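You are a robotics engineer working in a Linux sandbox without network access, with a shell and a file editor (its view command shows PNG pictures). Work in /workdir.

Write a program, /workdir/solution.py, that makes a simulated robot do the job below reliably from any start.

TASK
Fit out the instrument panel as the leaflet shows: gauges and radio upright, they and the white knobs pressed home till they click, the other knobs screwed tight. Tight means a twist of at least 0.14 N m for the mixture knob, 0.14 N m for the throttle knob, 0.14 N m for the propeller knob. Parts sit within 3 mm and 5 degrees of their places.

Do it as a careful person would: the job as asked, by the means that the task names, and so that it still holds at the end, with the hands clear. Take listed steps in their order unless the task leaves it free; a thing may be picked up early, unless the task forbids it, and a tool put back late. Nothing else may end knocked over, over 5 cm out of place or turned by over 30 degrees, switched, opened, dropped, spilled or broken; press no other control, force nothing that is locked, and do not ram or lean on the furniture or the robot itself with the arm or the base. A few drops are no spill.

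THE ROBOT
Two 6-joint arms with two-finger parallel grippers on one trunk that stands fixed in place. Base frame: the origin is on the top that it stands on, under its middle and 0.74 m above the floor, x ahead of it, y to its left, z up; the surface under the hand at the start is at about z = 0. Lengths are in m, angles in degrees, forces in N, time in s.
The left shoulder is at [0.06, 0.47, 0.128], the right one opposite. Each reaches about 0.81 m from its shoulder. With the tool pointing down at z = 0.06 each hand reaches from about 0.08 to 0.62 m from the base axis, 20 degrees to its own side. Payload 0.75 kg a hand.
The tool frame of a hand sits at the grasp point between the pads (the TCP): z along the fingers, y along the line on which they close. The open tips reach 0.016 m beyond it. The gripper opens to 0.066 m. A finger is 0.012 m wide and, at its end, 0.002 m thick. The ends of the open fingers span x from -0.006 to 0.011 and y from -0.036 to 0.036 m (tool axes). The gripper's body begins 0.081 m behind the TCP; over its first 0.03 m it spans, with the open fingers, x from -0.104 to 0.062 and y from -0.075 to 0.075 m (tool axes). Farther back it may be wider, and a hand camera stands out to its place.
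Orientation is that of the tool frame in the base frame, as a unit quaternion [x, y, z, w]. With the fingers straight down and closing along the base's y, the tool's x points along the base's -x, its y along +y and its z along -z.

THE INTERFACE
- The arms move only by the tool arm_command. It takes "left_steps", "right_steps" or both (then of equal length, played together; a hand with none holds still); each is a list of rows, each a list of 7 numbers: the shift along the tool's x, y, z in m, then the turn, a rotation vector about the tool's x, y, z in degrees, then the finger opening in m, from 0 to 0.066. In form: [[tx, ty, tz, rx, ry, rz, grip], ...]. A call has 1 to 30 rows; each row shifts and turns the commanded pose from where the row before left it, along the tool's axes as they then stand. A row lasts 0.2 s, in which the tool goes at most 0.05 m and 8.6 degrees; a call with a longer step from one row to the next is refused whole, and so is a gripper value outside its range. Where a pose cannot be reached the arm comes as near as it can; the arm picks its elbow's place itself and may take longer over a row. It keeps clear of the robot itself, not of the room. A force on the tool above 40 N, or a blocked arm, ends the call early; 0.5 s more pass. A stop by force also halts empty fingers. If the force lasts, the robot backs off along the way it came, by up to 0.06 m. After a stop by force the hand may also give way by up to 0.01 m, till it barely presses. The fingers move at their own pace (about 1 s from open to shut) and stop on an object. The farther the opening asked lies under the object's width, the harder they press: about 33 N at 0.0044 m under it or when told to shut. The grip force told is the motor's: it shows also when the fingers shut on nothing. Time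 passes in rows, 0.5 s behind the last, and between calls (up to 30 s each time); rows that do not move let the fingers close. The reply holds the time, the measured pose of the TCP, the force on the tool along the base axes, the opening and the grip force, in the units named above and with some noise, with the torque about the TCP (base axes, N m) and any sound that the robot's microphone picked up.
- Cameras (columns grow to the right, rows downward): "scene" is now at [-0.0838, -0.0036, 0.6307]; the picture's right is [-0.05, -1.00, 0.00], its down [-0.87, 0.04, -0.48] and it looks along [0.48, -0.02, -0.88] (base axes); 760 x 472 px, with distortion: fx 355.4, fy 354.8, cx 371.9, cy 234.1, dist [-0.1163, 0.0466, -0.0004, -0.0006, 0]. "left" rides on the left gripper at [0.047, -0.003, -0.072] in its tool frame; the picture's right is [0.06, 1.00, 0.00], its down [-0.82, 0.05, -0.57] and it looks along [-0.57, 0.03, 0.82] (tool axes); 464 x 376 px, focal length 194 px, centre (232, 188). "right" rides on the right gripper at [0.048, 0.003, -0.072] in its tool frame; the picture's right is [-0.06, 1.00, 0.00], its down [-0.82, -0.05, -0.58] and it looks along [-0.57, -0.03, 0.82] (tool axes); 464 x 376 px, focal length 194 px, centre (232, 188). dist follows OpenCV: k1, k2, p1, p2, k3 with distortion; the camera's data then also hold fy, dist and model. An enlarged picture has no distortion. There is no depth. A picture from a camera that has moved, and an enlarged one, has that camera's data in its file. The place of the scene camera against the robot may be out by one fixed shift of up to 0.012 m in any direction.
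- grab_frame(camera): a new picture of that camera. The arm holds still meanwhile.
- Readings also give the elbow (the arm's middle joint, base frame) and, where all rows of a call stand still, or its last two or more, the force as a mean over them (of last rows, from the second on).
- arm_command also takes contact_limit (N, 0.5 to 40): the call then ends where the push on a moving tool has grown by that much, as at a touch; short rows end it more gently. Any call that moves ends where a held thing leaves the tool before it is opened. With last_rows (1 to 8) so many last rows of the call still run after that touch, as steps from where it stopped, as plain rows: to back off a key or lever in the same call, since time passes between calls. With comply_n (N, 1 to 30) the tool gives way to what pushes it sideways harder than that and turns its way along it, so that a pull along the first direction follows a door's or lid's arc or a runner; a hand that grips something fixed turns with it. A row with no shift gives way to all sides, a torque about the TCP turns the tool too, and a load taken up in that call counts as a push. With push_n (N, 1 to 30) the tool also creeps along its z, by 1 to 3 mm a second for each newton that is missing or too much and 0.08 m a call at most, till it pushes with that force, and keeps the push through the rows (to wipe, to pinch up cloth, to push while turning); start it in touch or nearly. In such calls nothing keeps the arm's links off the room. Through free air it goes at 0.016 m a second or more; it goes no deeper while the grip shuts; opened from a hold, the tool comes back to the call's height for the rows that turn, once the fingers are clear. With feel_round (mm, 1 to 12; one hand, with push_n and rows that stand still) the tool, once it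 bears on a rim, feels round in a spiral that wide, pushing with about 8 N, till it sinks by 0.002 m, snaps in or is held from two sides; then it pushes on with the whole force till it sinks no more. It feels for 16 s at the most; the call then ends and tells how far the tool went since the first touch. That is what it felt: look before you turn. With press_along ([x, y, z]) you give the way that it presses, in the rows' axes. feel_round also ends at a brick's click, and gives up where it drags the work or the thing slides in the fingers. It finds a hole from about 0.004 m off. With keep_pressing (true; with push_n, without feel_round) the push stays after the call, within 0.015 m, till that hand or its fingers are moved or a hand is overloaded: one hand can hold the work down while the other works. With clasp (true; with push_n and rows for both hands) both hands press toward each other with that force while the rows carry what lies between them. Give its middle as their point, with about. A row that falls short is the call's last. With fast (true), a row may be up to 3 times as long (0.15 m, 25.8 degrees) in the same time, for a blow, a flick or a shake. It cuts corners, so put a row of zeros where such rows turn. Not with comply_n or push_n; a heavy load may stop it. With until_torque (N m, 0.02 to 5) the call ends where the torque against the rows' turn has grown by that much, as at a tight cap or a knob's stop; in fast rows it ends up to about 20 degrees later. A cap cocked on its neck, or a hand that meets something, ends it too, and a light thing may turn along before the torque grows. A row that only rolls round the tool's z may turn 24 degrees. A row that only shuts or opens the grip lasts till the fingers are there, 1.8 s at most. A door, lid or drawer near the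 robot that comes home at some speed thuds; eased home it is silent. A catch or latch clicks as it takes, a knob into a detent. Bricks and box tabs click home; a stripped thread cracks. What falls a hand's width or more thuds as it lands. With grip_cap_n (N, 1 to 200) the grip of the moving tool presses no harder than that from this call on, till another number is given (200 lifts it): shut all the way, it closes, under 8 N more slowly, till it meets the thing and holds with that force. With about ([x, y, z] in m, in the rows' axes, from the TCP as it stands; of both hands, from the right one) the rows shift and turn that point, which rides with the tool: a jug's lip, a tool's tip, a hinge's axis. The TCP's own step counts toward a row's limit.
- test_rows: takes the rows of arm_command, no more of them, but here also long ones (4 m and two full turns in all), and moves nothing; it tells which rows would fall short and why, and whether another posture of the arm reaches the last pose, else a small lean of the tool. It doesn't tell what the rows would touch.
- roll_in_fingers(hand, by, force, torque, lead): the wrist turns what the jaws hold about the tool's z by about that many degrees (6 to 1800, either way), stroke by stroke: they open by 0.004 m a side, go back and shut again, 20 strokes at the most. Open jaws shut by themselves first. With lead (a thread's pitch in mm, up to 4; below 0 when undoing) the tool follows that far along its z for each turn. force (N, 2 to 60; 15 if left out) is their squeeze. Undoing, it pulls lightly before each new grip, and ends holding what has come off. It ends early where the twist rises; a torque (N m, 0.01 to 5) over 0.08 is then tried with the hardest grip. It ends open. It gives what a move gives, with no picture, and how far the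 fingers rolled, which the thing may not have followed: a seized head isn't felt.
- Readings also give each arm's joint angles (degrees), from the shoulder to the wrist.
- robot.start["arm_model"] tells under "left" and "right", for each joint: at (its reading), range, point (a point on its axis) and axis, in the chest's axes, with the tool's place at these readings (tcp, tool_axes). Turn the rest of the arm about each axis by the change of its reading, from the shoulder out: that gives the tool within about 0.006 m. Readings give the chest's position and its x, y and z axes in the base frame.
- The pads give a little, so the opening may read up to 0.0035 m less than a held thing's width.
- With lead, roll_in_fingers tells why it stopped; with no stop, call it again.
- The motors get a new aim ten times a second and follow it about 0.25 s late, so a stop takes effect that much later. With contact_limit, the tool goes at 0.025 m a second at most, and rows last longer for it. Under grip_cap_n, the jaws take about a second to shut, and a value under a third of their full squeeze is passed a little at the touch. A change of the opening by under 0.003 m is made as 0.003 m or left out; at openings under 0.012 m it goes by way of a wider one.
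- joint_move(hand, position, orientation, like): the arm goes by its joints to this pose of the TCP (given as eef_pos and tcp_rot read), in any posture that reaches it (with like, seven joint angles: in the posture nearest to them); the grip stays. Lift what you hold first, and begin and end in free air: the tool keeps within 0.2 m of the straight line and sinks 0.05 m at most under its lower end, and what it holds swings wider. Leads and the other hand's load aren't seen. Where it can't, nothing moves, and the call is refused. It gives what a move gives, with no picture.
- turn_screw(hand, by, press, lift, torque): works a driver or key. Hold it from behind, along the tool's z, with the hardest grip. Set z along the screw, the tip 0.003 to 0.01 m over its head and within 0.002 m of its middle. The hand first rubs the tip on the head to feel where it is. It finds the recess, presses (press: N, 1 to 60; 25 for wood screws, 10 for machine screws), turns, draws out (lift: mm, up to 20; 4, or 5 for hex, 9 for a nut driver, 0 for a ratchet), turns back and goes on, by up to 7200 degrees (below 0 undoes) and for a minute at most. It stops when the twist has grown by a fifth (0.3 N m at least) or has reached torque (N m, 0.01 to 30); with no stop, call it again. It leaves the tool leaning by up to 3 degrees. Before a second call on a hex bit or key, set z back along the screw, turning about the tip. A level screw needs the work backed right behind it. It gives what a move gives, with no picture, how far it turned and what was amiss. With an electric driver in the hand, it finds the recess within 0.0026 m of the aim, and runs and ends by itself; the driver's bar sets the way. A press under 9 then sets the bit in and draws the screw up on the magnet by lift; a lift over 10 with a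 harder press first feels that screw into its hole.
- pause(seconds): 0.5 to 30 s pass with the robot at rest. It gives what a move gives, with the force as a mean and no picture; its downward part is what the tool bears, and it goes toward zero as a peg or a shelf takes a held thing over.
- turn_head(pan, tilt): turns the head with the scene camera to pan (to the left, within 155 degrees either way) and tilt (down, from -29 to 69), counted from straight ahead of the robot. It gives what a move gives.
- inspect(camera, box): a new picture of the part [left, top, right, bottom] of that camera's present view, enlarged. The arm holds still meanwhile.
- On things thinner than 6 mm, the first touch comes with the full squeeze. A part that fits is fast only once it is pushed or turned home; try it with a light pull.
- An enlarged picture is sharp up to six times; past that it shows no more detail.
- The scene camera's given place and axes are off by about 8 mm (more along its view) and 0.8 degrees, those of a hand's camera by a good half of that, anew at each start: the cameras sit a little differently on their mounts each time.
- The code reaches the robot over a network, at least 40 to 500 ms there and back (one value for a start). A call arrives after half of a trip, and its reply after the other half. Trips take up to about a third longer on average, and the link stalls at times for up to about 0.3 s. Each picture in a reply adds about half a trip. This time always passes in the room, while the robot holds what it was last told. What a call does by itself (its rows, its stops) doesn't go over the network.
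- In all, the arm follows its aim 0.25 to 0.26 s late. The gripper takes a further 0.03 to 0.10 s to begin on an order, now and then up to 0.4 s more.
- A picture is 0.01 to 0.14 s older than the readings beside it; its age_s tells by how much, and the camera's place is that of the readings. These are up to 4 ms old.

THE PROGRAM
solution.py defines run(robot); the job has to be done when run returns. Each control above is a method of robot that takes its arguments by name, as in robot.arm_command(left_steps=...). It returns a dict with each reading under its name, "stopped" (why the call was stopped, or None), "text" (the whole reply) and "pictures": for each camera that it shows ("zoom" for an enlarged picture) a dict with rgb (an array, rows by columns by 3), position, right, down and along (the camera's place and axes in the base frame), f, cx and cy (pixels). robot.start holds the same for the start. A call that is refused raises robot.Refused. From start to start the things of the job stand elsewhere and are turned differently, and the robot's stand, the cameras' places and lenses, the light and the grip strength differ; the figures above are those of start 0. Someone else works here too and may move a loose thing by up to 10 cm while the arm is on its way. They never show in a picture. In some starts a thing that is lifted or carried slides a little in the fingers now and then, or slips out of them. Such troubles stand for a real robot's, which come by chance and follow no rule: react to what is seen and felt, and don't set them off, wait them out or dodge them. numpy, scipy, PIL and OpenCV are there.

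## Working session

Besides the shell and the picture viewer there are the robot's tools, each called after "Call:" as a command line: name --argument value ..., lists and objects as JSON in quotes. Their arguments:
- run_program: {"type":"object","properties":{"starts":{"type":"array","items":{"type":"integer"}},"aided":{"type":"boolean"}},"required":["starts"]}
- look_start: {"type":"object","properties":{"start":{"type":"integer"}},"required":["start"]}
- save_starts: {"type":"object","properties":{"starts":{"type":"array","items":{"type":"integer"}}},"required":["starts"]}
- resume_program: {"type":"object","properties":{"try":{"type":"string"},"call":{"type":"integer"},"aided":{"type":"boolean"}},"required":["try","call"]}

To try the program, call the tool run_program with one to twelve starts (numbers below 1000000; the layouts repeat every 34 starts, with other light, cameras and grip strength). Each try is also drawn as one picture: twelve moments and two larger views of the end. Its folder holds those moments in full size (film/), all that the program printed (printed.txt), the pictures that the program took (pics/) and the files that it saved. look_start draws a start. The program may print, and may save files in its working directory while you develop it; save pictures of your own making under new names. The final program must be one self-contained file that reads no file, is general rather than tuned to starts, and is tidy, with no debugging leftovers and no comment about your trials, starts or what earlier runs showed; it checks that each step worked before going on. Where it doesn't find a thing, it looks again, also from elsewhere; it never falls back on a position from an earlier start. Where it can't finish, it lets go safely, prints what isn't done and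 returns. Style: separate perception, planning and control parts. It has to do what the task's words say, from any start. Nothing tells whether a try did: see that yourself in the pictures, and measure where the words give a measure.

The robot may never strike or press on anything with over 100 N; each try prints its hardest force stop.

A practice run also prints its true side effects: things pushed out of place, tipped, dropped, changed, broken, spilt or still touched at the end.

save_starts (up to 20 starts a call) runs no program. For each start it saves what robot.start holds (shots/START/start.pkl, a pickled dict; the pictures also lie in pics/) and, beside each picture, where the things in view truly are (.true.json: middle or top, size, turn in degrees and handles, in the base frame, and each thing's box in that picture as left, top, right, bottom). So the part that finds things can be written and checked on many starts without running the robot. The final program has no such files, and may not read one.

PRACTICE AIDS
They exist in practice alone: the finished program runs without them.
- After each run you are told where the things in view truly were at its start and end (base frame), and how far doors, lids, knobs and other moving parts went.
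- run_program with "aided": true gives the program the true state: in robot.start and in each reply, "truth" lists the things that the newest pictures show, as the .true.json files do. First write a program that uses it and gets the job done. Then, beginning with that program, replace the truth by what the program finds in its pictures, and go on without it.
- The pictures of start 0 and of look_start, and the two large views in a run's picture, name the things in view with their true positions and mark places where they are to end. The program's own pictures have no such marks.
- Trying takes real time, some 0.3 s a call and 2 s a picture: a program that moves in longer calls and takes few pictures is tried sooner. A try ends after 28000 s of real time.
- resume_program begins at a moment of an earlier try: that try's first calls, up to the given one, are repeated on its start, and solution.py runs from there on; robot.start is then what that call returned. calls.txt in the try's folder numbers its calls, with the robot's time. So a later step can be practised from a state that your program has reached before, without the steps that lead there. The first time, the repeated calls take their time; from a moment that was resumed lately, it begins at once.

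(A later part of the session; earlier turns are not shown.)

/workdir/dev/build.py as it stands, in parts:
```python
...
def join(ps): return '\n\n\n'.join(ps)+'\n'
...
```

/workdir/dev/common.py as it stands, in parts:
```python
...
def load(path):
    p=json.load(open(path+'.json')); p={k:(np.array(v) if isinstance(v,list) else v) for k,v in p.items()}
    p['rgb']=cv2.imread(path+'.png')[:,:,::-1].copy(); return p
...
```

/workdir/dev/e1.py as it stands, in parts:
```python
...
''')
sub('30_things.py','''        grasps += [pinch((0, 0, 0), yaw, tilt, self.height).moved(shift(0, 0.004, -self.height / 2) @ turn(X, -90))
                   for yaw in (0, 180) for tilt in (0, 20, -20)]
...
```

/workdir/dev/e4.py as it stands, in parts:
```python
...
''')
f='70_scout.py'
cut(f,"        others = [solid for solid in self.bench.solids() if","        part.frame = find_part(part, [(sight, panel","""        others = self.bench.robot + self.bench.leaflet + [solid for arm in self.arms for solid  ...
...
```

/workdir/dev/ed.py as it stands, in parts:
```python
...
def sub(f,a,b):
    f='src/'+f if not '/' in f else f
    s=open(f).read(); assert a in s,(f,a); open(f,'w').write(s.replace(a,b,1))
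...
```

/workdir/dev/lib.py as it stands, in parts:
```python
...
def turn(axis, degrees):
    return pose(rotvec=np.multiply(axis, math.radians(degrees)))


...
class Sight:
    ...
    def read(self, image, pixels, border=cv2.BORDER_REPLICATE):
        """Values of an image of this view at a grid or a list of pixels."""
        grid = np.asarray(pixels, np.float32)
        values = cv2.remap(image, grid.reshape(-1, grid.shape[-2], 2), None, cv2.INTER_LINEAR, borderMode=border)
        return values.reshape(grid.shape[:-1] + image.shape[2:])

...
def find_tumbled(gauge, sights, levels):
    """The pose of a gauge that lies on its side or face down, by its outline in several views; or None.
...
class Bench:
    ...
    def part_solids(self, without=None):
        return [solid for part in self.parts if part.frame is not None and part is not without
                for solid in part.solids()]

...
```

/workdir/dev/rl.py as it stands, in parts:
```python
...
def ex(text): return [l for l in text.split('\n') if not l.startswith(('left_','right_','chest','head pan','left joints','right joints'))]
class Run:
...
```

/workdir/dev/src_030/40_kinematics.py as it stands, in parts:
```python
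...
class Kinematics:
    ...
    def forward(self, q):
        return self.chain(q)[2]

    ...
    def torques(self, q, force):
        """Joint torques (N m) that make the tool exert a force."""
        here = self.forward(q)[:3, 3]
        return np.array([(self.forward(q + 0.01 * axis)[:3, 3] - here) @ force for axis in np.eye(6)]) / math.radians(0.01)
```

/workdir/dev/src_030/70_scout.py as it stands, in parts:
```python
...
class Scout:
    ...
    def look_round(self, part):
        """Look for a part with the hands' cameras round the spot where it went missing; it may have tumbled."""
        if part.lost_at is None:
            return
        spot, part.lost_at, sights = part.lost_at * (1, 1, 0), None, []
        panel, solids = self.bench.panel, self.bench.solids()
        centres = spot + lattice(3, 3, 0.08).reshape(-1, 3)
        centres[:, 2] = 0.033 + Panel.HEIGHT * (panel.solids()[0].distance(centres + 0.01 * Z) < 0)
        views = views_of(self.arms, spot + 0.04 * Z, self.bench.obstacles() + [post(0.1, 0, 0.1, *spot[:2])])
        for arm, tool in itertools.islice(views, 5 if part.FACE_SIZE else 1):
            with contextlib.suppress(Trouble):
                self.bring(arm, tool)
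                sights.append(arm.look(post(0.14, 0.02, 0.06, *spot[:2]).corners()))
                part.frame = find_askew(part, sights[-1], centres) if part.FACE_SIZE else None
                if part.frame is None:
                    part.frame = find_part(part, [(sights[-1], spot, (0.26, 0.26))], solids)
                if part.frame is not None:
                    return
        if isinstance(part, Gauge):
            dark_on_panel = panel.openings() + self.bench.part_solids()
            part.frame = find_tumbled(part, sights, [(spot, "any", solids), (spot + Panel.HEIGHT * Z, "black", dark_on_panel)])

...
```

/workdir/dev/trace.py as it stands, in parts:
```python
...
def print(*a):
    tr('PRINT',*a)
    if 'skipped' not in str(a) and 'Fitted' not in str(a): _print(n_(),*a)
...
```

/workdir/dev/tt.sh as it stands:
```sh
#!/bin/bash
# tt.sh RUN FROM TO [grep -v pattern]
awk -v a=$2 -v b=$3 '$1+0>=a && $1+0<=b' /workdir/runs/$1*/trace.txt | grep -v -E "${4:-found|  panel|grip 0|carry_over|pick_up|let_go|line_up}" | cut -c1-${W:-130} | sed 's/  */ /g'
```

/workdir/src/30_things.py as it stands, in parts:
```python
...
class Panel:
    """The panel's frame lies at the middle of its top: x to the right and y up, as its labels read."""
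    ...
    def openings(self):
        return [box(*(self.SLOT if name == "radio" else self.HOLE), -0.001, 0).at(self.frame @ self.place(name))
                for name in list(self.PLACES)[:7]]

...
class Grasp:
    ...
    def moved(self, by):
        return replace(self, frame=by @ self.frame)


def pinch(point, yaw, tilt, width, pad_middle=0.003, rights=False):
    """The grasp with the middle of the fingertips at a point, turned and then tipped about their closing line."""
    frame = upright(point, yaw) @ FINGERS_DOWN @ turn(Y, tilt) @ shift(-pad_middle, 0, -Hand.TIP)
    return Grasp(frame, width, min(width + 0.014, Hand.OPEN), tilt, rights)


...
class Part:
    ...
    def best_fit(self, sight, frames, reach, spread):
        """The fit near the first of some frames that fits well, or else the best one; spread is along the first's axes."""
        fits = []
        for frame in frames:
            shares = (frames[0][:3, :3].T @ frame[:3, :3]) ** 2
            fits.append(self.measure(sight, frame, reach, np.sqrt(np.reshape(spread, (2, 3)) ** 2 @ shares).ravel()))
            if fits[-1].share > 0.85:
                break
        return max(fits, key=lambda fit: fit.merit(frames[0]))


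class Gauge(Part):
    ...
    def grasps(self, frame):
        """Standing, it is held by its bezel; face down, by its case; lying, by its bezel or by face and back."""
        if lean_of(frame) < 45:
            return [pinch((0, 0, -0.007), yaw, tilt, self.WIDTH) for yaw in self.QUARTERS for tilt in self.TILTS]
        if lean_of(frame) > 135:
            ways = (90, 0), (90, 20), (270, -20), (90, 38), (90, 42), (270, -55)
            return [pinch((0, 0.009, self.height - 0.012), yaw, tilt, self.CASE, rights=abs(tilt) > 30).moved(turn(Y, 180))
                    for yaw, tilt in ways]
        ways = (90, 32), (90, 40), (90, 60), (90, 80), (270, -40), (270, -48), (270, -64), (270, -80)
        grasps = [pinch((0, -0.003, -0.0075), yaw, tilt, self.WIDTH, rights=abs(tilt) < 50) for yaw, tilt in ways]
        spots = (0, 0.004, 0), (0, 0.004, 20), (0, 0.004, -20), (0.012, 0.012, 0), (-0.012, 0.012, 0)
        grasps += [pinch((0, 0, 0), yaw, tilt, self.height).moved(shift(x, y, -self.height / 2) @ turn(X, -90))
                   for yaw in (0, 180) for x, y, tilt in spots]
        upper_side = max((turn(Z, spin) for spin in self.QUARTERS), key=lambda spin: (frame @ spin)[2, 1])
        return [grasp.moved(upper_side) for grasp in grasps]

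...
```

```bash
cd /workdir/dev; cat > e2.py <<'E'
from ed import *
sub('30_things.py','''        """The fit near the first of some frames that fits well, or else the best one; spread is along the first's axes."""''','''        """The fit near the first frame that fits well, or else the best one; spread is along the first one's axes."""''')
sub('30_things.py','''            return [pinch((0, 0.009, self.height - 0.012), yaw, tilt, self.CASE, rights=abs(tilt) > 30).moved(turn(Y, 180))
                    for yaw, tilt in ways]''','''            spot = (0, 0.009, self.height - 0.012)
            return [pinch(spot, yaw, tilt, self.CASE, rights=abs(tilt) > 30).moved(turn(Y, 180)) for yaw, tilt in ways]''')
sub('40_kinematics.py','''        return np.array([(self.forward(q + 0.01 * axis)[:3, 3] - here) @ force for axis in np.eye(6)]) / math.radians(0.01)''','''        moves = np.array([self.forward(q + 0.01 * axis)[:3, 3] - here for axis in np.eye(6)])
        return moves @ force / math.radians(0.01)''')
sub('70_scout.py','''            dark_on_panel = panel.openings() + self.bench.part_solids()
            part.frame = find_tumbled(part, sights, [(spot, "any", solids), (spot + Panel.HEIGHT * Z, "black", dark_on_panel)])''','''            on_panel = spot + Panel.HEIGHT * Z, "black", panel.openings() + self.bench.part_solids()
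            part.frame = find_tumbled(part, sights, [(spot, "any", solids), on_panel])''')
E
python3 e2.py; awk 'length>120 {print FILENAME": "FNR": "length}' ../src/*.py | grep -v 90_sheet; python3 build.py; python3 build.py dev; cat > unused.py <<'E'
import re,glob,ast
src=''.join(open(f).read() for f in sorted(glob.glob('/workdir/src/*.py')) if '90_' not in f)
t=ast.parse(src); names=set()
for n in ast.walk(t):
    if isinstance(n,(ast.FunctionDef,ast.ClassDef)): names.add(n.name)
    if isinstance(n,ast.Name) and isinstance(n.ctx,ast.Store): names.add(n.id)
    if isinstance(n,ast.Attribute) and isinstance(n.ctx,ast.Store): names.add(n.attr)
    if isinstance(n,ast.arg): names.add(n.arg)
    if isinstance(n,ast.alias): names.add(n.asname or n.name)
print([n for n in names if len(re.findall(r'\b'+n+r'\b',src))<2])
for f in ast.walk(t):
    if isinstance(f,ast.FunctionDef):
        st={n.id for n in ast.walk(f) if isinstance(n,ast.Name) and isinstance(n.ctx,ast.Store)}|{a.arg for a in f.args.args}
        ld={n.id for n in ast.walk(f) if isinstance(n,ast.Name) and isinstance(n.ctx,ast.Load)}
        u=st-ld-{'_','self','cls'}
        if u: print(f.name,u)
E
python3 unused.py
```

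```text
[]
border {'sight', 'frame'}
righted {'frame'}
spins {'frame'}
features_in {'sight', 'frame'}
grasps {'frame'}
```

Call:
run_program --starts '[58,59,61,62,63,64,65,66,67,88,35,60]' --aided true

```text
start 58: the program ran to its end; ended at 1104 s after 737 calls; force stops 4, the hardest at 40 N; side effects: none; picture: runs/031_start58/film.png
truly, at the start (base frame, m): airspeed gauge middle [0.325, 0.44, 0.017], turned -94.0 degrees; horizon gauge middle [0.459, 0.22, 0.023], turned -168.0 degrees; altitude gauge middle [0.504, 0.467, 0.02], turned -106.0 degrees; turn gauge middle [0.534, 0.317, 0.018], turned -107.0 degrees; heading gauge middle [0.332, 0.317, 0.021], turned 9.0 degrees; climb gauge middle [0.057, 0.171, 0.015], turned 95.0 degrees; radio module middle [0.236, -0.279, 0.016], turned -24.0 degrees; radio knob middle [0.268, -0.199, 0.007], turned 146.0 degrees; radio knob middle [0.073, -0.172, 0.007], turned 156.0 degrees; mixture knob middle [0.316, -0.198, 0.01], turned -9.0 degrees; throttle knob middle [0.097, -0.127, 0.01], turned 10.0 degrees; propeller knob middle [0.307, -0.421, 0.01], turned -32.0 degrees; leaflet middle [0.609, -0.026, 0.133], turned -91.0 degrees
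truly, at the end (base frame, m): airspeed gauge middle [0.366, 0.168, 0.047], turned -90.0 degrees; horizon gauge middle [0.366, 0.092, 0.041], turned -90.0 degrees; altitude gauge middle [0.366, 0.016, 0.044], turned -90.0 degrees; turn gauge middle [0.288, 0.168, 0.045], turned -90.0 degrees; heading gauge middle [0.288, 0.092, 0.042], turned -90.0 degrees; climb gauge middle [0.288, 0.016, 0.048], turned -90.0 degrees; radio module middle [0.212, 0.092, 0.049], turned -90.0 degrees; radio knob middle [0.212, 0.132, 0.07], turned 135.0 degrees; radio knob middle [0.212, 0.052, 0.07], turned 43.0 degrees; mixture knob middle [0.224, -0.072, 0.084], turned 78.0 degrees; throttle knob middle [0.364, -0.072, 0.084], turned 70.0 degrees; propeller knob middle [0.294, -0.072, 0.084], turned 116.0 degrees
507 Trouble: the fingers do not hold the mixture knob

start 59: the program ran to its end; ended at 1419 s after 841 calls; force stops 5, the hardest at 43 N; side effects: none; picture: runs/031_start59/film.png
truly, at the start (base frame, m): airspeed gauge middle [0.465, -0.082, 0.017], turned 1.0 degrees; horizon gauge middle [0.114, 0.147, 0.023], turned 39.0 degrees; altitude gauge middle [0.413, 0.378, 0.02], turned 139.0 degrees; turn gauge middle [0.228, 0.345, 0.018], turned 91.0 degrees; heading gauge middle [0.048, 0.263, 0.021], turned -62.0 degrees; climb gauge middle [0.244, 0.194, 0.015], turned -23.0 degrees; radio module middle [0.199, -0.319, 0.016], turned 34.0 degrees; radio knob middle [0.419, -0.271, 0.007], turned -67.0 degrees; radio knob middle [0.085, -0.306, 0.007], turned -108.0 degrees; mixture knob middle [0.337, -0.277, 0.01], turned -116.0 degrees; throttle knob middle [0.262, -0.498, 0.01], turned -12.0 degrees; propeller knob middle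 [0.098, -0.042, 0.01], turned 72.0 degrees; leaflet middle [0.639, 0.042, 0.133], turned -92.0 degrees
truly, at the end (base frame, m): airspeed gauge middle [0.366, 0.068, 0.047], turned -90.0 degrees; horizon gauge middle [0.366, -0.008, 0.041], turned -90.0 degrees; altitude gauge middle [0.366, -0.084, 0.044], turned -90.0 degrees; turn gauge middle [0.288, 0.068, 0.045], turned -90.0 degrees; heading gauge middle [0.288, -0.008, 0.042], turned -90.0 degrees; climb gauge middle [0.288, -0.084, 0.048], turned -90.0 degrees; radio module middle [0.212, -0.008, 0.049], turned -90.0 degrees; radio knob middle [0.212, 0.032, 0.07], turned -174.0 degrees; radio knob middle [0.212, -0.048, 0.07], turned 161.0 degrees; mixture knob middle [0.224, -0.172, 0.084], turned 110.0 degrees; throttle knob middle [0.364, -0.172, 0.084], turned 111.0 degrees; propeller knob middle [0.294, -0.172, 0.084], turned -138.0 degrees
219 Trouble: the fingers do not hold the turn gauge
230 Trouble: the turn gauge is not where the hand expects it
409 Trouble: the right arm was stopped on its way

start 61: the program ran to its end; ended at 1134 s after 791 calls; force stops 3, the hardest at 40 N; side effects: none; picture: runs/031_start61/film.png
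truly, at the start (base frame, m): airspeed gauge middle [0.217, 0.14, 0.017], turned 15.0 degrees; horizon gauge middle [0.316, 0.144, 0.023], turned -48.0 degrees; altitude gauge middle [0.443, 0.179, 0.02], turned 6.0 degrees; turn gauge middle [0.387, 0.051, 0.018], turned 21.0 degrees; heading gauge middle [0.133, 0.298, 0.021], turned -7.0 degrees; climb gauge middle [0.108, 0.06, 0.015], turned -75.0 degrees; radio module middle [0.128, -0.185, 0.016], turned -63.0 degrees; radio knob middle [0.321, -0.453, 0.007], turned -72.0 degrees; radio knob middle [0.455, -0.453, 0.007], turned -60.0 degrees; mixture knob middle [0.193, -0.538, 0.01], turned -125.0 degrees; throttle knob middle [0.048, -0.337, 0.01], turned 149.0 degrees; propeller knob middle [0.341, -0.376, 0.01], turned -179.0 degrees
truly, at the end (base frame, m): airspeed gauge middle [0.366, -0.032, 0.047], turned -90.0 degrees; horizon gauge middle [0.366, -0.108, 0.041], turned -90.0 degrees; altitude gauge middle [0.366, -0.184, 0.044], turned -90.0 degrees; turn gauge middle [0.288, -0.032, 0.045], turned -90.0 degrees; heading gauge middle [0.288, -0.108, 0.042], turned -90.0 degrees; climb gauge middle [0.288, -0.184, 0.048], turned -90.0 degrees; radio module middle [0.212, -0.108, 0.049], turned -90.0 degrees; radio knob middle [0.212, -0.068, 0.07], turned 78.0 degrees; radio knob middle [0.212, -0.148, 0.07], turned 90.0 degrees; mixture knob middle [0.224, -0.272, 0.084], turned 54.0 degrees; throttle knob middle [0.364, -0.272, 0.084], turned -173.0 degrees; propeller knob middle [0.294, -0.272, 0.084], turned -142.0 degrees
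379 Trouble: the climb gauge is not where the hand expects it

start 62: the program ran to its end; ended at 997 s after 662 calls; force stops 1, the hardest at 40 N; side effects: none; picture: runs/031_start62/film.png
truly, at the start (base frame, m): airspeed gauge middle [0.353, 0.502, 0.017], turned 40.0 degrees; horizon gauge middle [0.263, 0.299, 0.023], turned -82.0 degrees; altitude gauge middle [0.312, 0.39, 0.02], turned -129.0 degrees; turn gauge middle [0.459, 0.271, 0.018], turned 106.0 degrees; heading gauge middle [0.084, 0.131, 0.021], turned -176.0 degrees; climb gauge middle [0.445, 0.498, 0.015], turned -162.0 degrees; radio module middle [0.404, -0.218, 0.016], turned -6.0 degrees; radio knob middle [0.234, -0.26, 0.007], turned 93.0 degrees; radio knob middle [0.471, -0.047, 0.007], turned -165.0 degrees; mixture knob middle [0.169, -0.172, 0.01], turned -135.0 degrees; throttle knob middle [0.187, -0.263, 0.01], turned -118.0 degrees; propeller knob middle [0.269, -0.306, 0.01], turned -46.0 degrees; leaflet middle [0.637, 0.007, 0.133], turned -83.0 degrees
truly, at the end (base frame, m): airspeed gauge middle [0.366, 0.168, 0.047], turned -90.0 degrees; horizon gauge middle [0.366, 0.092, 0.041], turned -90.0 degrees; altitude gauge middle [0.366, 0.016, 0.044], turned -90.0 degrees; turn gauge middle [0.288, 0.168, 0.045], turned -90.0 degrees; heading gauge middle [0.288, 0.092, 0.042], turned -90.0 degrees; climb gauge middle [0.288, 0.016, 0.048], turned -90.0 degrees; radio module middle [0.212, 0.092, 0.049], turned -90.0 degrees; radio knob middle [0.212, 0.132, 0.07], turned 96.0 degrees; radio knob middle [0.212, 0.052, 0.07], turned -38.0 degrees; mixture knob middle [0.224, -0.072, 0.084], turned -73.0 degrees; throttle knob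 middle [0.364, -0.072, 0.084], turned -28.0 degrees; propeller knob middle [0.294, -0.072, 0.084], turned 75.0 degrees
46 Trouble: the airspeed gauge is not where the hand expects it

start 63: the program ran to its end; ended at 1055 s after 724 calls; force stops 5, the hardest at 40 N; side effects: none; picture: runs/031_start63/film.png
truly, at the start (base frame, m): airspeed gauge middle [0.16, 0.2, 0.017], turned -30.0 degrees; horizon gauge middle [0.332, 0.239, 0.023], turned 111.0 degrees; altitude gauge middle [0.121, 0.306, 0.02], turned -128.0 degrees; turn gauge middle [0.389, 0.394, 0.018], turned -49.0 degrees; heading gauge middle [0.276, 0.329, 0.021], turned -161.0 degrees; climb gauge middle [0.432, 0.117, 0.015], turned 174.0 degrees; radio module middle [0.325, -0.327, 0.016], turned 104.0 degrees; radio knob middle [0.009, -0.177, 0.007], turned 7.0 degrees; radio knob middle [0.24, -0.299, 0.007], turned -26.0 degrees; mixture knob middle [0.403, -0.219, 0.01], turned 180.0 degrees; throttle knob middle [0.091, -0.325, 0.01], turned -170.0 degrees; propeller knob middle [0.188, -0.335, 0.01], turned 21.0 degrees; leaflet middle [0.58, -0.075, 0.133], turned -89.0 degrees
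truly, at the end (base frame, m): airspeed gauge middle [0.316, 0.118, 0.047], turned -91.0 degrees; horizon gauge middle [0.316, 0.042, 0.041], turned -90.0 degrees; altitude gauge middle [0.316, -0.034, 0.044], turned -90.0 degrees; turn gauge middle [0.238, 0.118, 0.045], turned -90.0 degrees; heading gauge middle [0.238, 0.042, 0.042], turned -90.0 degrees; climb gauge middle [0.238, -0.034, 0.048], turned -90.0 degrees; radio module middle [0.162, 0.042, 0.049], turned -90.0 degrees; radio knob middle [0.162, 0.002, 0.07], turned 97.0 degrees; radio knob middle [0.162, 0.082, 0.07], turned -177.0 degrees; mixture knob middle [0.174, -0.122, 0.084], turned -73.0 degrees; throttle knob middle [0.314, -0.122, 0.084], turned -126.0 degrees; propeller knob middle [0.244, -0.122, 0.084], turned 112.0 degrees

start 64: the program ran to its end; ended at 1386 s after 881 calls; force stops 9, the hardest at 40 N; side effects: none; picture: runs/031_start64/film.png
truly, at the start (base frame, m): airspeed gauge middle [0.439, 0.191, 0.017], turned 80.0 degrees; horizon gauge middle [0.237, 0.438, 0.023], turned -148.0 degrees; altitude gauge middle [0.346, 0.215, 0.02], turned 24.0 degrees; turn gauge middle [0.067, 0.24, 0.018], turned 98.0 degrees; heading gauge middle [0.185, 0.201, 0.021], turned 149.0 degrees; climb gauge middle [0.466, 0.091, 0.015], turned -170.0 degrees; radio module middle [0.32, -0.357, 0.016], turned -63.0 degrees; radio knob middle [0.056, -0.089, 0.007], turned -150.0 degrees; radio knob middle [0.461, -0.115, 0.007], turned -92.0 degrees; mixture knob middle [0.191, -0.383, 0.01], turned -138.0 degrees; throttle knob middle [0.494, -0.397, 0.01], turned -125.0 degrees; propeller knob middle [0.196, -0.263, 0.01], turned 83.0 degrees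; leaflet middle [0.636, 0.076, 0.133], turned -92.0 degrees
truly, at the end (base frame, m): airspeed gauge middle [0.366, 0.068, 0.047], turned -90.0 degrees; horizon gauge middle [0.366, -0.008, 0.041], turned -90.0 degrees; altitude gauge middle [0.366, -0.084, 0.044], turned -90.0 degrees; turn gauge middle [0.288, 0.068, 0.045], turned -89.0 degrees; heading gauge middle [0.288, -0.008, 0.042], turned -90.0 degrees; climb gauge middle [0.288, -0.084, 0.048], turned -90.0 degrees; radio module middle [0.212, -0.008, 0.049], turned -90.0 degrees; radio knob middle [0.212, 0.032, 0.07], turned 120.0 degrees; radio knob middle [0.212, -0.048, 0.07], turned 47.0 degrees; mixture knob middle [0.224, -0.172, 0.084], turned -26.0 degrees; throttle knob middle [0.364, -0.172, 0.084], turned -4.0 degrees; propeller knob middle [0.294, -0.172, 0.084], turned -33.0 degrees
48 Trouble: the fingers do not hold the airspeed gauge
206 Trouble: the altitude gauge is not where the hand expects it
435 Trouble: the fingers do not hold the radio

start 65: the program ran to its end; ended at 1043 s after 636 calls; force stops 5, the hardest at 40 N; side effects: none; picture: runs/031_start65/film.png
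truly, at the start (base frame, m): airspeed gauge middle [0.353, 0.101, 0.017], turned -114.0 degrees; horizon gauge middle [0.232, 0.087, 0.023], turned 94.0 degrees; altitude gauge middle [0.148, 0.153, 0.02], turned 98.0 degrees; turn gauge middle [0.425, 0.274, 0.018], turned -20.0 degrees; heading gauge middle [0.271, 0.184, 0.021], turned 82.0 degrees; climb gauge middle [0.113, 0.073, 0.015], turned 8.0 degrees; radio module middle [0.38, -0.555, 0.016], turned -14.0 degrees; radio knob middle [0.095, -0.223, 0.007], turned 113.0 degrees; radio knob middle [0.164, -0.364, 0.007], turned -1.0 degrees; mixture knob middle [0.418, -0.374, 0.01], turned -9.0 degrees; throttle knob middle [0.125, -0.092, 0.01], turned -20.0 degrees; propeller knob middle [0.166, -0.546, 0.01], turned -108.0 degrees; leaflet middle [0.587, -0.198, 0.133], turned -87.0 degrees
truly, at the end (base frame, m): airspeed gauge middle [0.366, -0.032, 0.047], turned -90.0 degrees; horizon gauge middle [0.366, -0.108, 0.041], turned -90.0 degrees; altitude gauge middle [0.366, -0.184, 0.044], turned -90.0 degrees; turn gauge middle [0.288, -0.032, 0.045], turned -90.0 degrees; heading gauge middle [0.288, -0.108, 0.042], turned -90.0 degrees; climb gauge middle [0.288, -0.184, 0.048], turned -90.0 degrees; radio module middle [0.212, -0.108, 0.049], turned -90.0 degrees; radio knob middle [0.212, -0.068, 0.07], turned -7.0 degrees; radio knob middle [0.212, -0.148, 0.07], turned -63.0 degrees; mixture knob middle [0.224, -0.272, 0.084], turned 50.0 degrees; throttle knob middle [0.364, -0.272, 0.084], turned 95.0 degrees; propeller knob middle [0.294, -0.272, 0.084], turned 49.0 degrees

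start 66: the program ran to its end; ended at 1020 s after 640 calls; force stops 5, the hardest at 40 N; side effects: none; picture: runs/031_start66/film.png
truly, at the start (base frame, m): airspeed gauge middle [0.258, 0.247, 0.017], turned -102.0 degrees; horizon gauge middle [0.145, 0.245, 0.023], turned -140.0 degrees; altitude gauge middle [0.378, 0.284, 0.02], turned -46.0 degrees; turn gauge middle [0.447, 0.187, 0.018], turned -71.0 degrees; heading gauge middle [0.194, 0.375, 0.021], turned 81.0 degrees; climb gauge middle [0.1, 0.112, 0.015], turned 46.0 degrees; radio module middle [0.298, -0.421, 0.016], turned 88.0 degrees; radio knob middle [0.242, -0.272, 0.007], turned -48.0 degrees; radio knob middle [0.396, -0.266, 0.007], turned -5.0 degrees; mixture knob middle [0.462, -0.342, 0.01], turned -41.0 degrees; throttle knob middle [0.173, -0.329, 0.01], turned -141.0 degrees; propeller knob middle [0.462, -0.283, 0.01], turned -94.0 degrees; leaflet middle [0.634, 0.047, 0.133], turned -94.0 degrees
truly, at the end (base frame, m): airspeed gauge middle [0.366, 0.068, 0.047], turned -90.0 degrees; horizon gauge middle [0.366, -0.008, 0.041], turned -90.0 degrees; altitude gauge middle [0.366, -0.084, 0.044], turned -90.0 degrees; turn gauge middle [0.288, 0.068, 0.045], turned -90.0 degrees; heading gauge middle [0.288, -0.008, 0.042], turned -90.0 degrees; climb gauge middle [0.288, -0.084, 0.048], turned -91.0 degrees; radio module middle [0.212, -0.008, 0.049], turned -90.0 degrees; radio knob middle [0.212, 0.032, 0.07], turned -171.0 degrees; radio knob middle [0.212, -0.048, 0.07], turned -126.0 degrees; mixture knob middle [0.224, -0.172, 0.084], turned 77.0 degrees; throttle knob middle [0.364, -0.172, 0.084], turned -53.0 degrees; propeller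 knob middle [0.294, -0.172, 0.084], turned 26.0 degrees
269 Trouble: the fingers do not get round the climb gauge

start 67: the program ran to its end; ended at 1184 s after 790 calls; force stops 1, the hardest at 40 N; side effects: none; picture: runs/031_start67/film.png
truly, at the start (base frame, m): airspeed gauge middle [0.335, 0.456, 0.017], turned -93.0 degrees; horizon gauge middle [0.065, 0.192, 0.023], turned 129.0 degrees; altitude gauge middle [0.575, 0.379, 0.02], turned -54.0 degrees; turn gauge middle [0.419, 0.267, 0.018], turned -140.0 degrees; heading gauge middle [0.225, 0.489, 0.021], turned 146.0 degrees; climb gauge middle [0.275, 0.303, 0.015], turned -158.0 degrees; radio module middle [0.195, -0.244, 0.016], turned -108.0 degrees; radio knob middle [0.309, -0.307, 0.007], turned 53.0 degrees; radio knob middle [0.464, -0.04, 0.007], turned -49.0 degrees; mixture knob middle [0.394, -0.172, 0.01], turned 64.0 degrees; throttle knob middle [0.368, -0.299, 0.01], turned 126.0 degrees; propeller knob middle [0.326, -0.168, 0.01], turned -127.0 degrees; leaflet middle [0.634, -0.007, 0.133], turned -87.0 degrees
truly, at the end (base frame, m): airspeed gauge middle [0.366, 0.168, 0.047], turned -90.0 degrees; horizon gauge middle [0.366, 0.092, 0.041], turned -90.0 degrees; altitude gauge middle [0.366, 0.016, 0.044], turned -90.0 degrees; turn gauge middle [0.288, 0.168, 0.045], turned -90.0 degrees; heading gauge middle [0.288, 0.092, 0.042], turned -90.0 degrees; climb gauge middle [0.288, 0.016, 0.048], turned -90.0 degrees; radio module middle [0.212, 0.092, 0.049], turned -90.0 degrees; radio knob middle [0.212, 0.132, 0.07], turned -125.0 degrees; radio knob middle [0.212, 0.052, 0.07], turned -77.0 degrees; mixture knob middle [0.224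, -0.072, 0.084], turned 113.0 degrees; throttle knob middle [0.364, -0.072, 0.084], turned -102.0 degrees; propeller knob middle [0.294, -0.072, 0.084], turned -65.0 degrees
77 Trouble: the horizon gauge is not where the hand expects it
123 Trouble: the left arm was stopped on its way
185 Trouble: the altitude gauge is not where the hand expects it
427 Trouble: the radio has turned too far in the fingers

start 88: the program ran to its end; ended at 909 s after 698 calls; force stops 1, the hardest at 40 N; side effects: none; picture: runs/031_start88/film.png
truly, at the start (base frame, m): airspeed gauge middle [0.37, 0.259, 0.017], turned -61.0 degrees; horizon gauge middle [0.054, 0.121, 0.023], turned 21.0 degrees; altitude gauge middle [0.17, 0.072, 0.02], turned 148.0 degrees; turn gauge middle [0.374, 0.094, 0.018], turned -168.0 degrees; heading gauge middle [0.14, 0.248, 0.021], turned 44.0 degrees; climb gauge middle [0.45, -0.168, 0.015], turned -168.0 degrees; radio module middle [0.572, -0.389, 0.016], turned -26.0 degrees; radio knob middle [0.437, -0.359, 0.007], turned 4.0 degrees; radio knob middle [0.15, -0.574, 0.007], turned 33.0 degrees; mixture knob middle [0.324, -0.397, 0.01], turned -137.0 degrees; throttle knob middle [0.227, -0.445, 0.01], turned 107.0 degrees; propeller knob middle [0.169, -0.623, 0.01], turned -135.0 degrees; leaflet middle [0.645, -0.053, 0.133], turned -84.0 degrees
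truly, at the end (base frame, m): airspeed gauge middle [0.366, -0.032, 0.047], turned -90.0 degrees; horizon gauge middle [0.366, -0.108, 0.041], turned -90.0 degrees; altitude gauge middle [0.366, -0.184, 0.044], turned -90.0 degrees; turn gauge middle [0.288, -0.032, 0.045], turned -90.0 degrees; heading gauge middle [0.288, -0.108, 0.042], turned -90.0 degrees; climb gauge middle [0.288, -0.184, 0.048], turned -90.0 degrees; radio module middle [0.212, -0.108, 0.049], turned -90.0 degrees; radio knob middle [0.212, -0.068, 0.07], turned 5.0 degrees; radio knob middle [0.212, -0.148, 0.07], turned 4.0 degrees; mixture knob middle [0.224, -0.272, 0.084], turned -19.0 degrees; throttle knob middle [0.364, -0.272, 0.084], turned -168.0 degrees; propeller knob middle [0.294, -0.272, 0.084], turned 46.0 degrees
140 Trouble: the altitude gauge is not where the hand expects it

start 35: the program ran to its end; ended at 1352 s after 821 calls; force stops 3, the hardest at 40 N; side effects: none; picture: runs/031_start35/film.png
truly, at the start (base frame, m): airspeed gauge middle [0.215, 0.129, 0.017], turned -74.0 degrees; horizon gauge middle [0.374, 0.128, 0.023], turned 128.0 degrees; altitude gauge middle [0.212, 0.302, 0.02], turned -24.0 degrees; turn gauge middle [0.103, -0.135, 0.018], turned -65.0 degrees; heading gauge middle [0.114, 0.256, 0.021], turned -24.0 degrees; climb gauge middle [0.257, 0.217, 0.015], turned 107.0 degrees; radio module middle [0.357, -0.518, 0.016], turned 108.0 degrees; radio knob middle [0.441, -0.186, 0.007], turned 78.0 degrees; radio knob middle [0.478, -0.267, 0.007], turned 164.0 degrees; mixture knob middle [0.395, -0.423, 0.01], turned 152.0 degrees; throttle knob middle [0.281, -0.578, 0.01], turned 162.0 degrees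; propeller knob middle [0.154, -0.362, 0.01], turned -18.0 degrees; leaflet middle [0.626, -0.233, 0.133], turned -95.0 degrees; magnifying glass middle [0.69, 0.38, 0.009], turned -78.0 degrees
truly, at the end (base frame, m): airspeed gauge middle [0.366, -0.032, 0.047], turned -90.0 degrees; horizon gauge middle [0.366, -0.108, 0.041], turned -90.0 degrees; altitude gauge middle [0.366, -0.184, 0.044], turned -90.0 degrees; turn gauge middle [0.288, -0.032, 0.045], turned -90.0 degrees; heading gauge middle [0.288, -0.108, 0.042], turned -90.0 degrees; climb gauge middle [0.288, -0.184, 0.048], turned -91.0 degrees; radio module middle [0.212, -0.108, 0.049], turned -90.0 degrees; radio knob middle [0.212, -0.148, 0.07], turned -134.0 degrees; radio knob middle [0.212, -0.068, 0.07], turned 163.0 degrees; mixture knob middle [0.224, -0.272, 0.084], turned -59.0 degrees; throttle knob middle [0.364, -0.272, 0.084], turned -48.0 degrees; propeller knob middle [0.294, -0.272, 0.084], turned 14.0 degrees

start 60: the program ran to its end; ended at 989 s after 668 calls; force stops 4, the hardest at 40 N; side effects: none; picture: runs/031_start60/film.png
truly, at the start (base frame, m): airspeed gauge middle [0.148, 0.195, 0.017], turned -28.0 degrees; horizon gauge middle [0.57, 0.268, 0.023], turned -22.0 degrees; altitude gauge middle [0.422, 0.175, 0.02], turned -178.0 degrees; turn gauge middle [0.266, 0.214, 0.018], turned 143.0 degrees; heading gauge middle [0.111, 0.295, 0.021], turned -36.0 degrees; climb gauge middle [0.262, 0.329, 0.015], turned -55.0 degrees; radio module middle [0.33, -0.49, 0.016], turned 50.0 degrees; radio knob middle [0.341, -0.277, 0.007], turned 27.0 degrees; radio knob middle [0.462, -0.028, 0.007], turned 28.0 degrees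; mixture knob middle [0.48, -0.293, 0.01], turned 120.0 degrees; throttle knob middle [0.553, -0.313, 0.01], turned -105.0 degrees; propeller knob middle [0.126, -0.276, 0.01], turned -28.0 degrees; leaflet middle [0.641, -0.052, 0.133], turned -93.0 degrees
truly, at the end (base frame, m): airspeed gauge middle [0.366, 0.068, 0.047], turned -90.0 degrees; horizon gauge middle [0.366, -0.008, 0.041], turned -90.0 degrees; altitude gauge middle [0.366, -0.084, 0.044], turned -90.0 degrees; turn gauge middle [0.288, 0.068, 0.045], turned -90.0 degrees; heading gauge middle [0.288, -0.008, 0.042], turned -90.0 degrees; climb gauge middle [0.288, -0.084, 0.048], turned -90.0 degrees; radio module middle [0.212, -0.008, 0.049], turned -90.0 degrees; radio knob middle [0.212, 0.032, 0.07], turned -95.0 degrees; radio knob middle [0.212, -0.048, 0.07], turned 59.0 degrees; mixture knob middle [0.224, -0.172, 0.084], turned -149.0 degrees; throttle knob middle [0.364, -0.172, 0.084], turned 114.0 degrees; propeller knob middle [0.294, -0.172, 0.084], turned -40.0 degrees
```

```bash
cd /workdir/dev; W=150 ./tt.sh 031_start59 398 412 'XXX' | head -30; echo; W=150 ./tt.sh 031_start67 117 126 'XXX' | head -20; echo; W=150 ./tt.sh 031_start66 255 270 'XXX' | head -24; echo;  W=150 ./tt.sh 031_start58 490 512 'XXX' | head -34
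```

```text
 398 measure radio 22.8/22.8 (212 -325 34.9 y60 l0.1) moved [-0.0 0.2 -0.0 0.1 -0.0 0.1]
 401 settle [-0.2 0.5 0.1 -0.2 0.5 0.2]
 402 grip 0 -> 0.0329
 403 measure radio 21.3/21.4 (211 -325 34.9 y60 l0.2) moved [-0.7 0.2 -0.2 -0.1 -0.1 -0.1]
 405 measure radio 18.9/21.4 (210 -324 96.5 y61 l0.4) moved [-0.2 0.4 1.7 0.0 0.0 0.1]
 405 carry_over
 406 ! None stopped in row 25 (right hand): the held thing left the tool
 406 give_up
 408 grip 0.048 -> 0.0481
 409 PRINT Trouble: the right arm was stopped on its way
 409 look_round
 410 travel right (246 -3 206.2 y0 l20.0) [-1.4 1.3 -0.9 0.1 -0.3 -0.5]
 411 askew radio (215 -5 78.5 y-90 l7.8) truth ([0.21, -0.009, 0.068], -90.0, 8)
 411 LEG radio left tilt 0 w 0.034 merit 27 (215 -5 78.5 y-90 l7.8) -> (220 -4 61.0 y-90 l0.0) home
 411 pick_up
 412 travel right (270 -500 300.0 y0 l0.0) [1.7 1.5 1.2 -0.0 -0.2 -0.1]

 117 measure altitude gauge 10.0/10.0 (562 394 39.1 y-53 l0.3) moved [-0.7 -0.0 0.5 0.1 -0.1 0.1]
 119 measure altitude gauge 10.0/10.0 (565 393 101.0 y-53 l0.3) moved [-0.0 0.0 0.6 -0.0 -0.1 0.0]
 119 carry_over
 120 ! None stopped in row 18 (left hand): the held thing left the tool
 120 give_up
 122 grip 0.066 -> 0.0659
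 123 PRINT Trouble: the left arm was stopped on its way
 123 look_round
 124 travel left (270 500 300.0 y0 l0.0) [2.0 1.6 2.7 0.1 -0.2 -0.0]
 125 travel right (329 27 206.2 y180 l20.0) [0.9 0.7 -1.8 -0.7 -0.3 -0.2]
 126 askew altitude gauge None truth ([0.373, -0.014, 0.072], 143.0, 180)
 126 found altitude gauge None truth ([0.373, -0.014, 0.072], 143.0)

 255 measure climb gauge 12.0/12.0 (98 112 29.1 y45 l0.0) moved [0.0 -0.4 -0.9 -0.0 0.0 -0.0]
 257 measure climb gauge 12.0/12.0 (98 112 28.8 y45 l0.0) moved [0.1 -0.0 -0.3 -0.0 0.0 -0.0]
 261 settle [-0.8 -1.0 -5.6 -0.5 -0.2 0.3]
 264 settle [0.1 -1.9 -4.2 -0.9 -0.1 0.0]
 264 give_up
 266 grip 0.066 -> 0.066
 268 grip 0.066 -> 0.066
 269 PRINT Trouble: the fingers do not get round the climb gauge
 269 LEG climb gauge right tilt 12 w 0.054 merit 25 (98 112 28.8 y45 l0.0) -> (285 -85 62.5 y-90 l0.0) home
 269 pick_up
 270 travel right (102 107 96.8 y-45 l12.0) [3.3 -0.9 1.9 0.0 0.0 -0.2]

 490 settle [-0.1 0.9 -0.4 -1.1 0.9 -0.0]
 491 grip 0 -> 0.0255
 492 measure mixture knob 8.6/9.2 (314 -196 19.8 y60 l0.1) moved [-0.5 0.2 -0.4 0.0 0.1 0.0]
 494 measure mixture knob 9.0/9.2 (315 -197 81.1 y60 l0.2) moved [-0.1 -0.1 0.2 0.2 -0.1 0.0]
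 494 carry_over
 495 travel right (222 -68 126.6 y150 l1.6) [-0.5 1.0 -5.1 -0.7 -0.0 0.4]
 496 measure mixture knob 8.8/9.5 (222 -68 113.5 y151 l1.7) moved [-0.1 -0.5 -3.4 -0.7 -0.9 0.0]
 496 line_up
 498 panel [-0.3 -0.5 0.2 -0.0 0.0 -0.0]
 500 settle [0.2 -0.3 0.1 -0.0 0.0 0.1]
 501 measure mixture knob 8.9/9.5 (222 -70 105.9 y150 l0.2) moved [-0.2 0.1 -0.4 -0.1 -0.1 0.0]
 501 thread_catches
 503 twist 160 -> 159.1 {'until_torque': 0.15} (222 -69 107.2 y-92 l1.6)
 504 ! None stopped in row 3 (right hand): the held thing left the tool
 504 give_up
 506 grip 0.0417 -> 0.0413
 507 PRINT Trouble: the fingers do not hold the mixture knob
 507 look_round
 508 travel right (252 -64 206.2 y0 l20.0) [1.6 -0.1 -2.1 -0.2 -0.1 -0.2]
 509 found mixture knob None truth ([0.224, -0.072, 0.089], -164.0)
 509 survey
 510 travel right (270 -500 300.0 y0 l0.0) [-1.1 0.6 -1.5 0.2 0.7 0.0]
```

```bash
cd /workdir/dev; cat > t_tq.py <<'E'
from rl import *
for run in sys.argv[1:]:
  for d in sorted(glob.glob('/workdir/runs/'+run+'*')):
    L=pickle.load(open(d+'/log.pkl','rb')); out=[]
    for c,(n,k,r) in enumerate(L):
        if n=='arm_command' and k.get('until_torque',0)>0.2:
            h='left' if 'left_steps' in k else 'right'; z=Rotation.from_quat(r[h+'_tcp_rot']).as_matrix()[:,2]
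            free=[np.dot(x[2][h+'_wrist_torque'],z) for x in L[max(0,c-40):c] if x[0]=='arm_command' and x[1].get('until_torque')==0.12 and not x[2]['stopped']]
            out.append('%s%.2f/%.2f(%.0f)'%('' if r['stopped'] else 'free ',np.dot(r[h+'_wrist_torque'],z),np.median(free) if free else np.nan,r[h+'_joint angles'][6]-L[c-1][2][h+'_joint angles'][6]))
            last=r
    print(os.path.basename(d),*out)
print(ex(last['text']))
E
python3 t_tq.py 031; grep -h -o -E "crack[a-z]*|strip[a-z]*|thud[a-z]*" ../runs/031*/trace.txt | sort | uniq -c; python3 -c "
from rl import *
import collections
C=collections.Counter()
for d in sorted(glob.glob('/workdir/runs/031*')):
    for n,k,r in pickle.load(open(d+'/log.pkl','rb')):
        if 'heard' in r: C[str(r['heard'])[:60]]+=1
print(C.most_common(12))"
```

```text
031_start35 -0.02/-0.02(1) 0.05/-0.05(2) -0.00/-0.02(4)
031_start58 -0.01/-0.03(1) free -0.31/-0.03(24) free -0.26/-0.03(26) 0.04/-0.04(5) 0.06/-0.01(6)
031_start59 0.05/-0.03(6) -0.08/-0.06(0) 0.01/-0.08(5)
031_start60 0.02/-0.03(0) 0.00/-0.02(1) 0.04/-0.03(2)
031_start61 -0.00/-0.01(0) 0.04/-0.04(3) 0.04/-0.00(16)
031_start62 -0.02/-0.06(0) 0.09/-0.08(10) 0.01/-0.07(3)
031_start63 0.04/-0.03(4) 0.10/-0.05(18) -0.01/-0.04(0)
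031_start64 -0.03/-0.01(3) -0.02/-0.04(19) 0.01/-0.02(21)
031_start65 0.01/-0.06(0) -0.02/-0.02(3) 0.02/0.00(0)
031_start66 0.07/-0.06(10) 0.14/-0.02(20) 0.09/-0.04(15)
031_start67 -0.02/-0.05(7) 0.08/-0.04(23) -0.02/-0.05(2)
031_start88 0.02/-0.01(1) 0.10/-0.07(2) 0.01/-0.09(1)
['time: 899.6', 'stops so far: 1, the hardest at 40 N', 'stopped in row 4 (right hand): the torque grew by the amount asked; the commanded pose is now the measured one']
[('snap', 108)]
```

```bash
cd /workdir/runs/031_start58; ls; tail -n 15 printed.txt | cut -c1-200; cd /workdir/dev; python3 -c "
from rl import *
R=Run('031_start58')
idx=[c for c,(n,k,r) in enumerate(R.L) if n=='arm_command' and k.get('until_torque',0)>0.2]
for c in idx[1:4]:
  print()
  for i in range(c-6,c+3):
    n,k,r=R.L[i]; z=Rotation.from_quat(r['right_tcp_rot']).as_matrix()[:,2] if 'right_tcp_rot' in r else None
    t=[x for x in r.get('truth',[]) if x['name'].startswith('prop')]
    print(i,n,{a:b for a,b in k.items() if 'steps' not in a}, z is not None and (round(np.dot(r['right_wrist_torque'],z),2), r['right_joint angles'][6], r['right_grasp_force']), r.get('stopped'), t[:1])
" | cut -c1-260
```

```text
calls.txt
film
film.png
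log.pkl
moves.pkl
pics
printed.txt
sights.pkl
solution.py
states.pkl
trace.txt
507 Trouble: the fingers do not hold the mixture knob

632 arm_command {} (np.float64(0.02), -156.1, 0.0) None [{'name': 'propeller knob', 'centre': [0.294, -0.072, 0.084], 'size': [0.028, 0.027, 0.02], 'yaw': 137.0, 'tilt': 0, 'foot_top_z': [0.074, 0.094]}]
633 arm_command {} (np.float64(-0.01), -156.1, 0.0) None [{'name': 'propeller knob', 'centre': [0.294, -0.072, 0.084], 'size': [0.028, 0.027, 0.02], 'yaw': 137.0, 'tilt': 0, 'foot_top_z': [0.074, 0.094]}]
634 arm_command {} (np.float64(-0.0), -156.1, 0.1) None [{'name': 'propeller knob', 'centre': [0.294, -0.072, 0.084], 'size': [0.028, 0.027, 0.02], 'yaw': 137.0, 'tilt': 0, 'foot_top_z': [0.074, 0.094]}]
635 arm_command {} (np.float64(-0.02), -156.1, 0.1) None [{'name': 'propeller knob', 'centre': [0.294, -0.072, 0.084], 'size': [0.028, 0.027, 0.02], 'yaw': 137.0, 'tilt': 0, 'foot_top_z': [0.074, 0.094]}]
636 arm_command {} (np.float64(-0.01), -156.3, 0.0) None [{'name': 'propeller knob', 'centre': [0.294, -0.072, 0.084], 'size': [0.028, 0.027, 0.02], 'yaw': 137.0, 'tilt': 0, 'foot_top_z': [0.074, 0.094]}]
637 arm_command {'grip_cap_n': 200} (np.float64(-0.01), -156.2, 32.8) None [{'name': 'propeller knob', 'centre': [0.294, -0.072, 0.084], 'size': [0.028, 0.027, 0.02], 'yaw': 137.0, 'tilt': 0, 'foot_top_z': [0.074, 0.094]}]
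638 arm_command {'until_torque': 0.26} (np.float64(-0.31), -132.2, 32.4) None [{'name': 'propeller knob', 'centre': [0.294, -0.072, 0.084], 'size': [0.028, 0.027, 0.02], 'yaw': 118.0, 'tilt': 0, 'foot_top_z': [0.074, 0.094]}]
639 arm_command {} (np.float64(-0.03), -130.6, 0.1) None [{'name': 'propeller knob', 'centre': [0.294, -0.072, 0.084], 'size': [0.028, 0.027, 0.02], 'yaw': 118.0, 'tilt': 0, 'foot_top_z': [0.074, 0.094]}]
640 arm_command {} (np.float64(0.02), -162.3, 0.0) None [{'name': 'propeller knob', 'centre': [0.294, -0.072, 0.084], 'size': [0.028, 0.027, 0.02], 'yaw': 118.0, 'tilt': 0, 'foot_top_z': [0.074, 0.094]}]

641 arm_command {} (np.float64(0.02), -162.7, 0.0) None [{'name': 'propeller knob', 'centre': [0.294, -0.072, 0.084], 'size': [0.028, 0.027, 0.02], 'yaw': 118.0, 'tilt': 0, 'foot_top_z': [0.074, 0.094]}]
642 arm_command {'grip_cap_n': 15} (np.float64(0.08), -162.7, 12.3) None [{'name': 'propeller knob', 'centre': [0.294, -0.072, 0.084], 'size': [0.028, 0.027, 0.02], 'yaw': 118.0, 'tilt': 0, 'foot_top_z': [0.074, 0.094]}]
643 arm_command {'until_torque': 0.12} (np.float64(0.07), -158.2, 14.2) stopped in row 2 (right hand): the torque grew by the amount asked; the commanded pose is now the measured one [{'name': 'propeller knob', 'centre': [0.294, -0.072, 0.084], 'size': [0.028,
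644 arm_command {} (np.float64(0.01), -159.4, 0.0) None [{'name': 'propeller knob', 'centre': [0.294, -0.072, 0.084], 'size': [0.028, 0.027, 0.02], 'yaw': 135.0, 'tilt': 0, 'foot_top_z': [0.074, 0.094]}]
645 arm_command {} (np.float64(0.05), -159.4, 0.0) None [{'name': 'propeller knob', 'centre': [0.294, -0.072, 0.084], 'size': [0.028, 0.027, 0.02], 'yaw': 135.0, 'tilt': 0, 'foot_top_z': [0.074, 0.094]}]
646 arm_command {'grip_cap_n': 200} (np.float64(0.05), -159.4, 33.3) None [{'name': 'propeller knob', 'centre': [0.294, -0.072, 0.084], 'size': [0.028, 0.027, 0.02], 'yaw': 135.0, 'tilt': 0, 'foot_top_z': [0.074, 0.094]}]
647 arm_command {'until_torque': 0.26} (np.float64(-0.26), -133.4, 32.5) None [{'name': 'propeller knob', 'centre': [0.294, -0.072, 0.084], 'size': [0.028, 0.027, 0.02], 'yaw': 116.0, 'tilt': 0, 'foot_top_z': [0.074, 0.094]}]
648 arm_command {} (np.float64(-0.01), -132.4, 0.1) None [{'name': 'propeller knob', 'centre': [0.294, -0.072, 0.084], 'size': [0.028, 0.027, 0.02], 'yaw': 116.0, 'tilt': 0, 'foot_top_z': [0.074, 0.094]}]
649 arm_command {} (np.float64(0.05), -160.6, 0.1) None [{'name': 'propeller knob', 'centre': [0.294, -0.072, 0.084], 'size': [0.028, 0.027, 0.02], 'yaw': 116.0, 'tilt': 0, 'foot_top_z': [0.074, 0.094]}]

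652 arm_command {'grip_cap_n': 15} (np.float64(0.05), -160.4, 12.1) None [{'name': 'propeller knob', 'centre': [0.294, -0.072, 0.084], 'size': [0.028, 0.027, 0.02], 'yaw': 116.0, 'tilt': 0, 'foot_top_z': [0.074, 0.094]}]
653 arm_command {'until_torque': 0.12} (np.float64(0.24), -156.8, 15.6) stopped in row 2 (right hand): the torque grew by the amount asked; the commanded pose is now the measured one [{'name': 'propeller knob', 'centre': [0.294, -0.072, 0.084], 'size': [0.028,
654 arm_command {} (np.float64(0.05), -158.2, 0.0) None [{'name': 'propeller knob', 'centre': [0.294, -0.072, 0.084], 'size': [0.028, 0.027, 0.02], 'yaw': 121.0, 'tilt': 0, 'foot_top_z': [0.074, 0.094]}]
655 arm_command {} (np.float64(0.02), -158.2, 0.1) None [{'name': 'propeller knob', 'centre': [0.294, -0.072, 0.084], 'size': [0.028, 0.027, 0.02], 'yaw': 121.0, 'tilt': 0, 'foot_top_z': [0.074, 0.094]}]
656 arm_command {} (np.float64(-0.0), -158.3, 0.1) None [{'name': 'propeller knob', 'centre': [0.294, -0.072, 0.084], 'size': [0.028, 0.027, 0.02], 'yaw': 121.0, 'tilt': 0, 'foot_top_z': [0.074, 0.094]}]
657 arm_command {'grip_cap_n': 200} (np.float64(0.03), -158.2, 32.9) None [{'name': 'propeller knob', 'centre': [0.294, -0.072, 0.084], 'size': [0.028, 0.027, 0.02], 'yaw': 121.0, 'tilt': 0, 'foot_top_z': [0.074, 0.094]}]
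658 arm_command {'until_torque': 0.26} (np.float64(0.04), -153.3, 32.9) stopped in row 9 (right hand): the torque grew by the amount asked; the commanded pose is now the measured one [{'name': 'propeller knob', 'centre': [0.294, -0.072, 0.084], 'size': [0.028,
659 arm_command {'grip_cap_n': 200} (np.float64(-0.01), -153.3, 0.1) None [{'name': 'propeller knob', 'centre': [0.294, -0.072, 0.084], 'size': [0.028, 0.027, 0.02], 'yaw': 116.0, 'tilt': 0, 'foot_top_z': [0.074, 0.094]}]
660 arm_command {} (np.float64(0.03), -153.2, 0.0) None [{'name': 'propeller knob', 'centre': [0.294, -0.072, 0.084], 'size': [0.028, 0.027, 0.02], 'yaw': 116.0, 'tilt': 0, 'foot_top_z': [0.074, 0.094]}]
```

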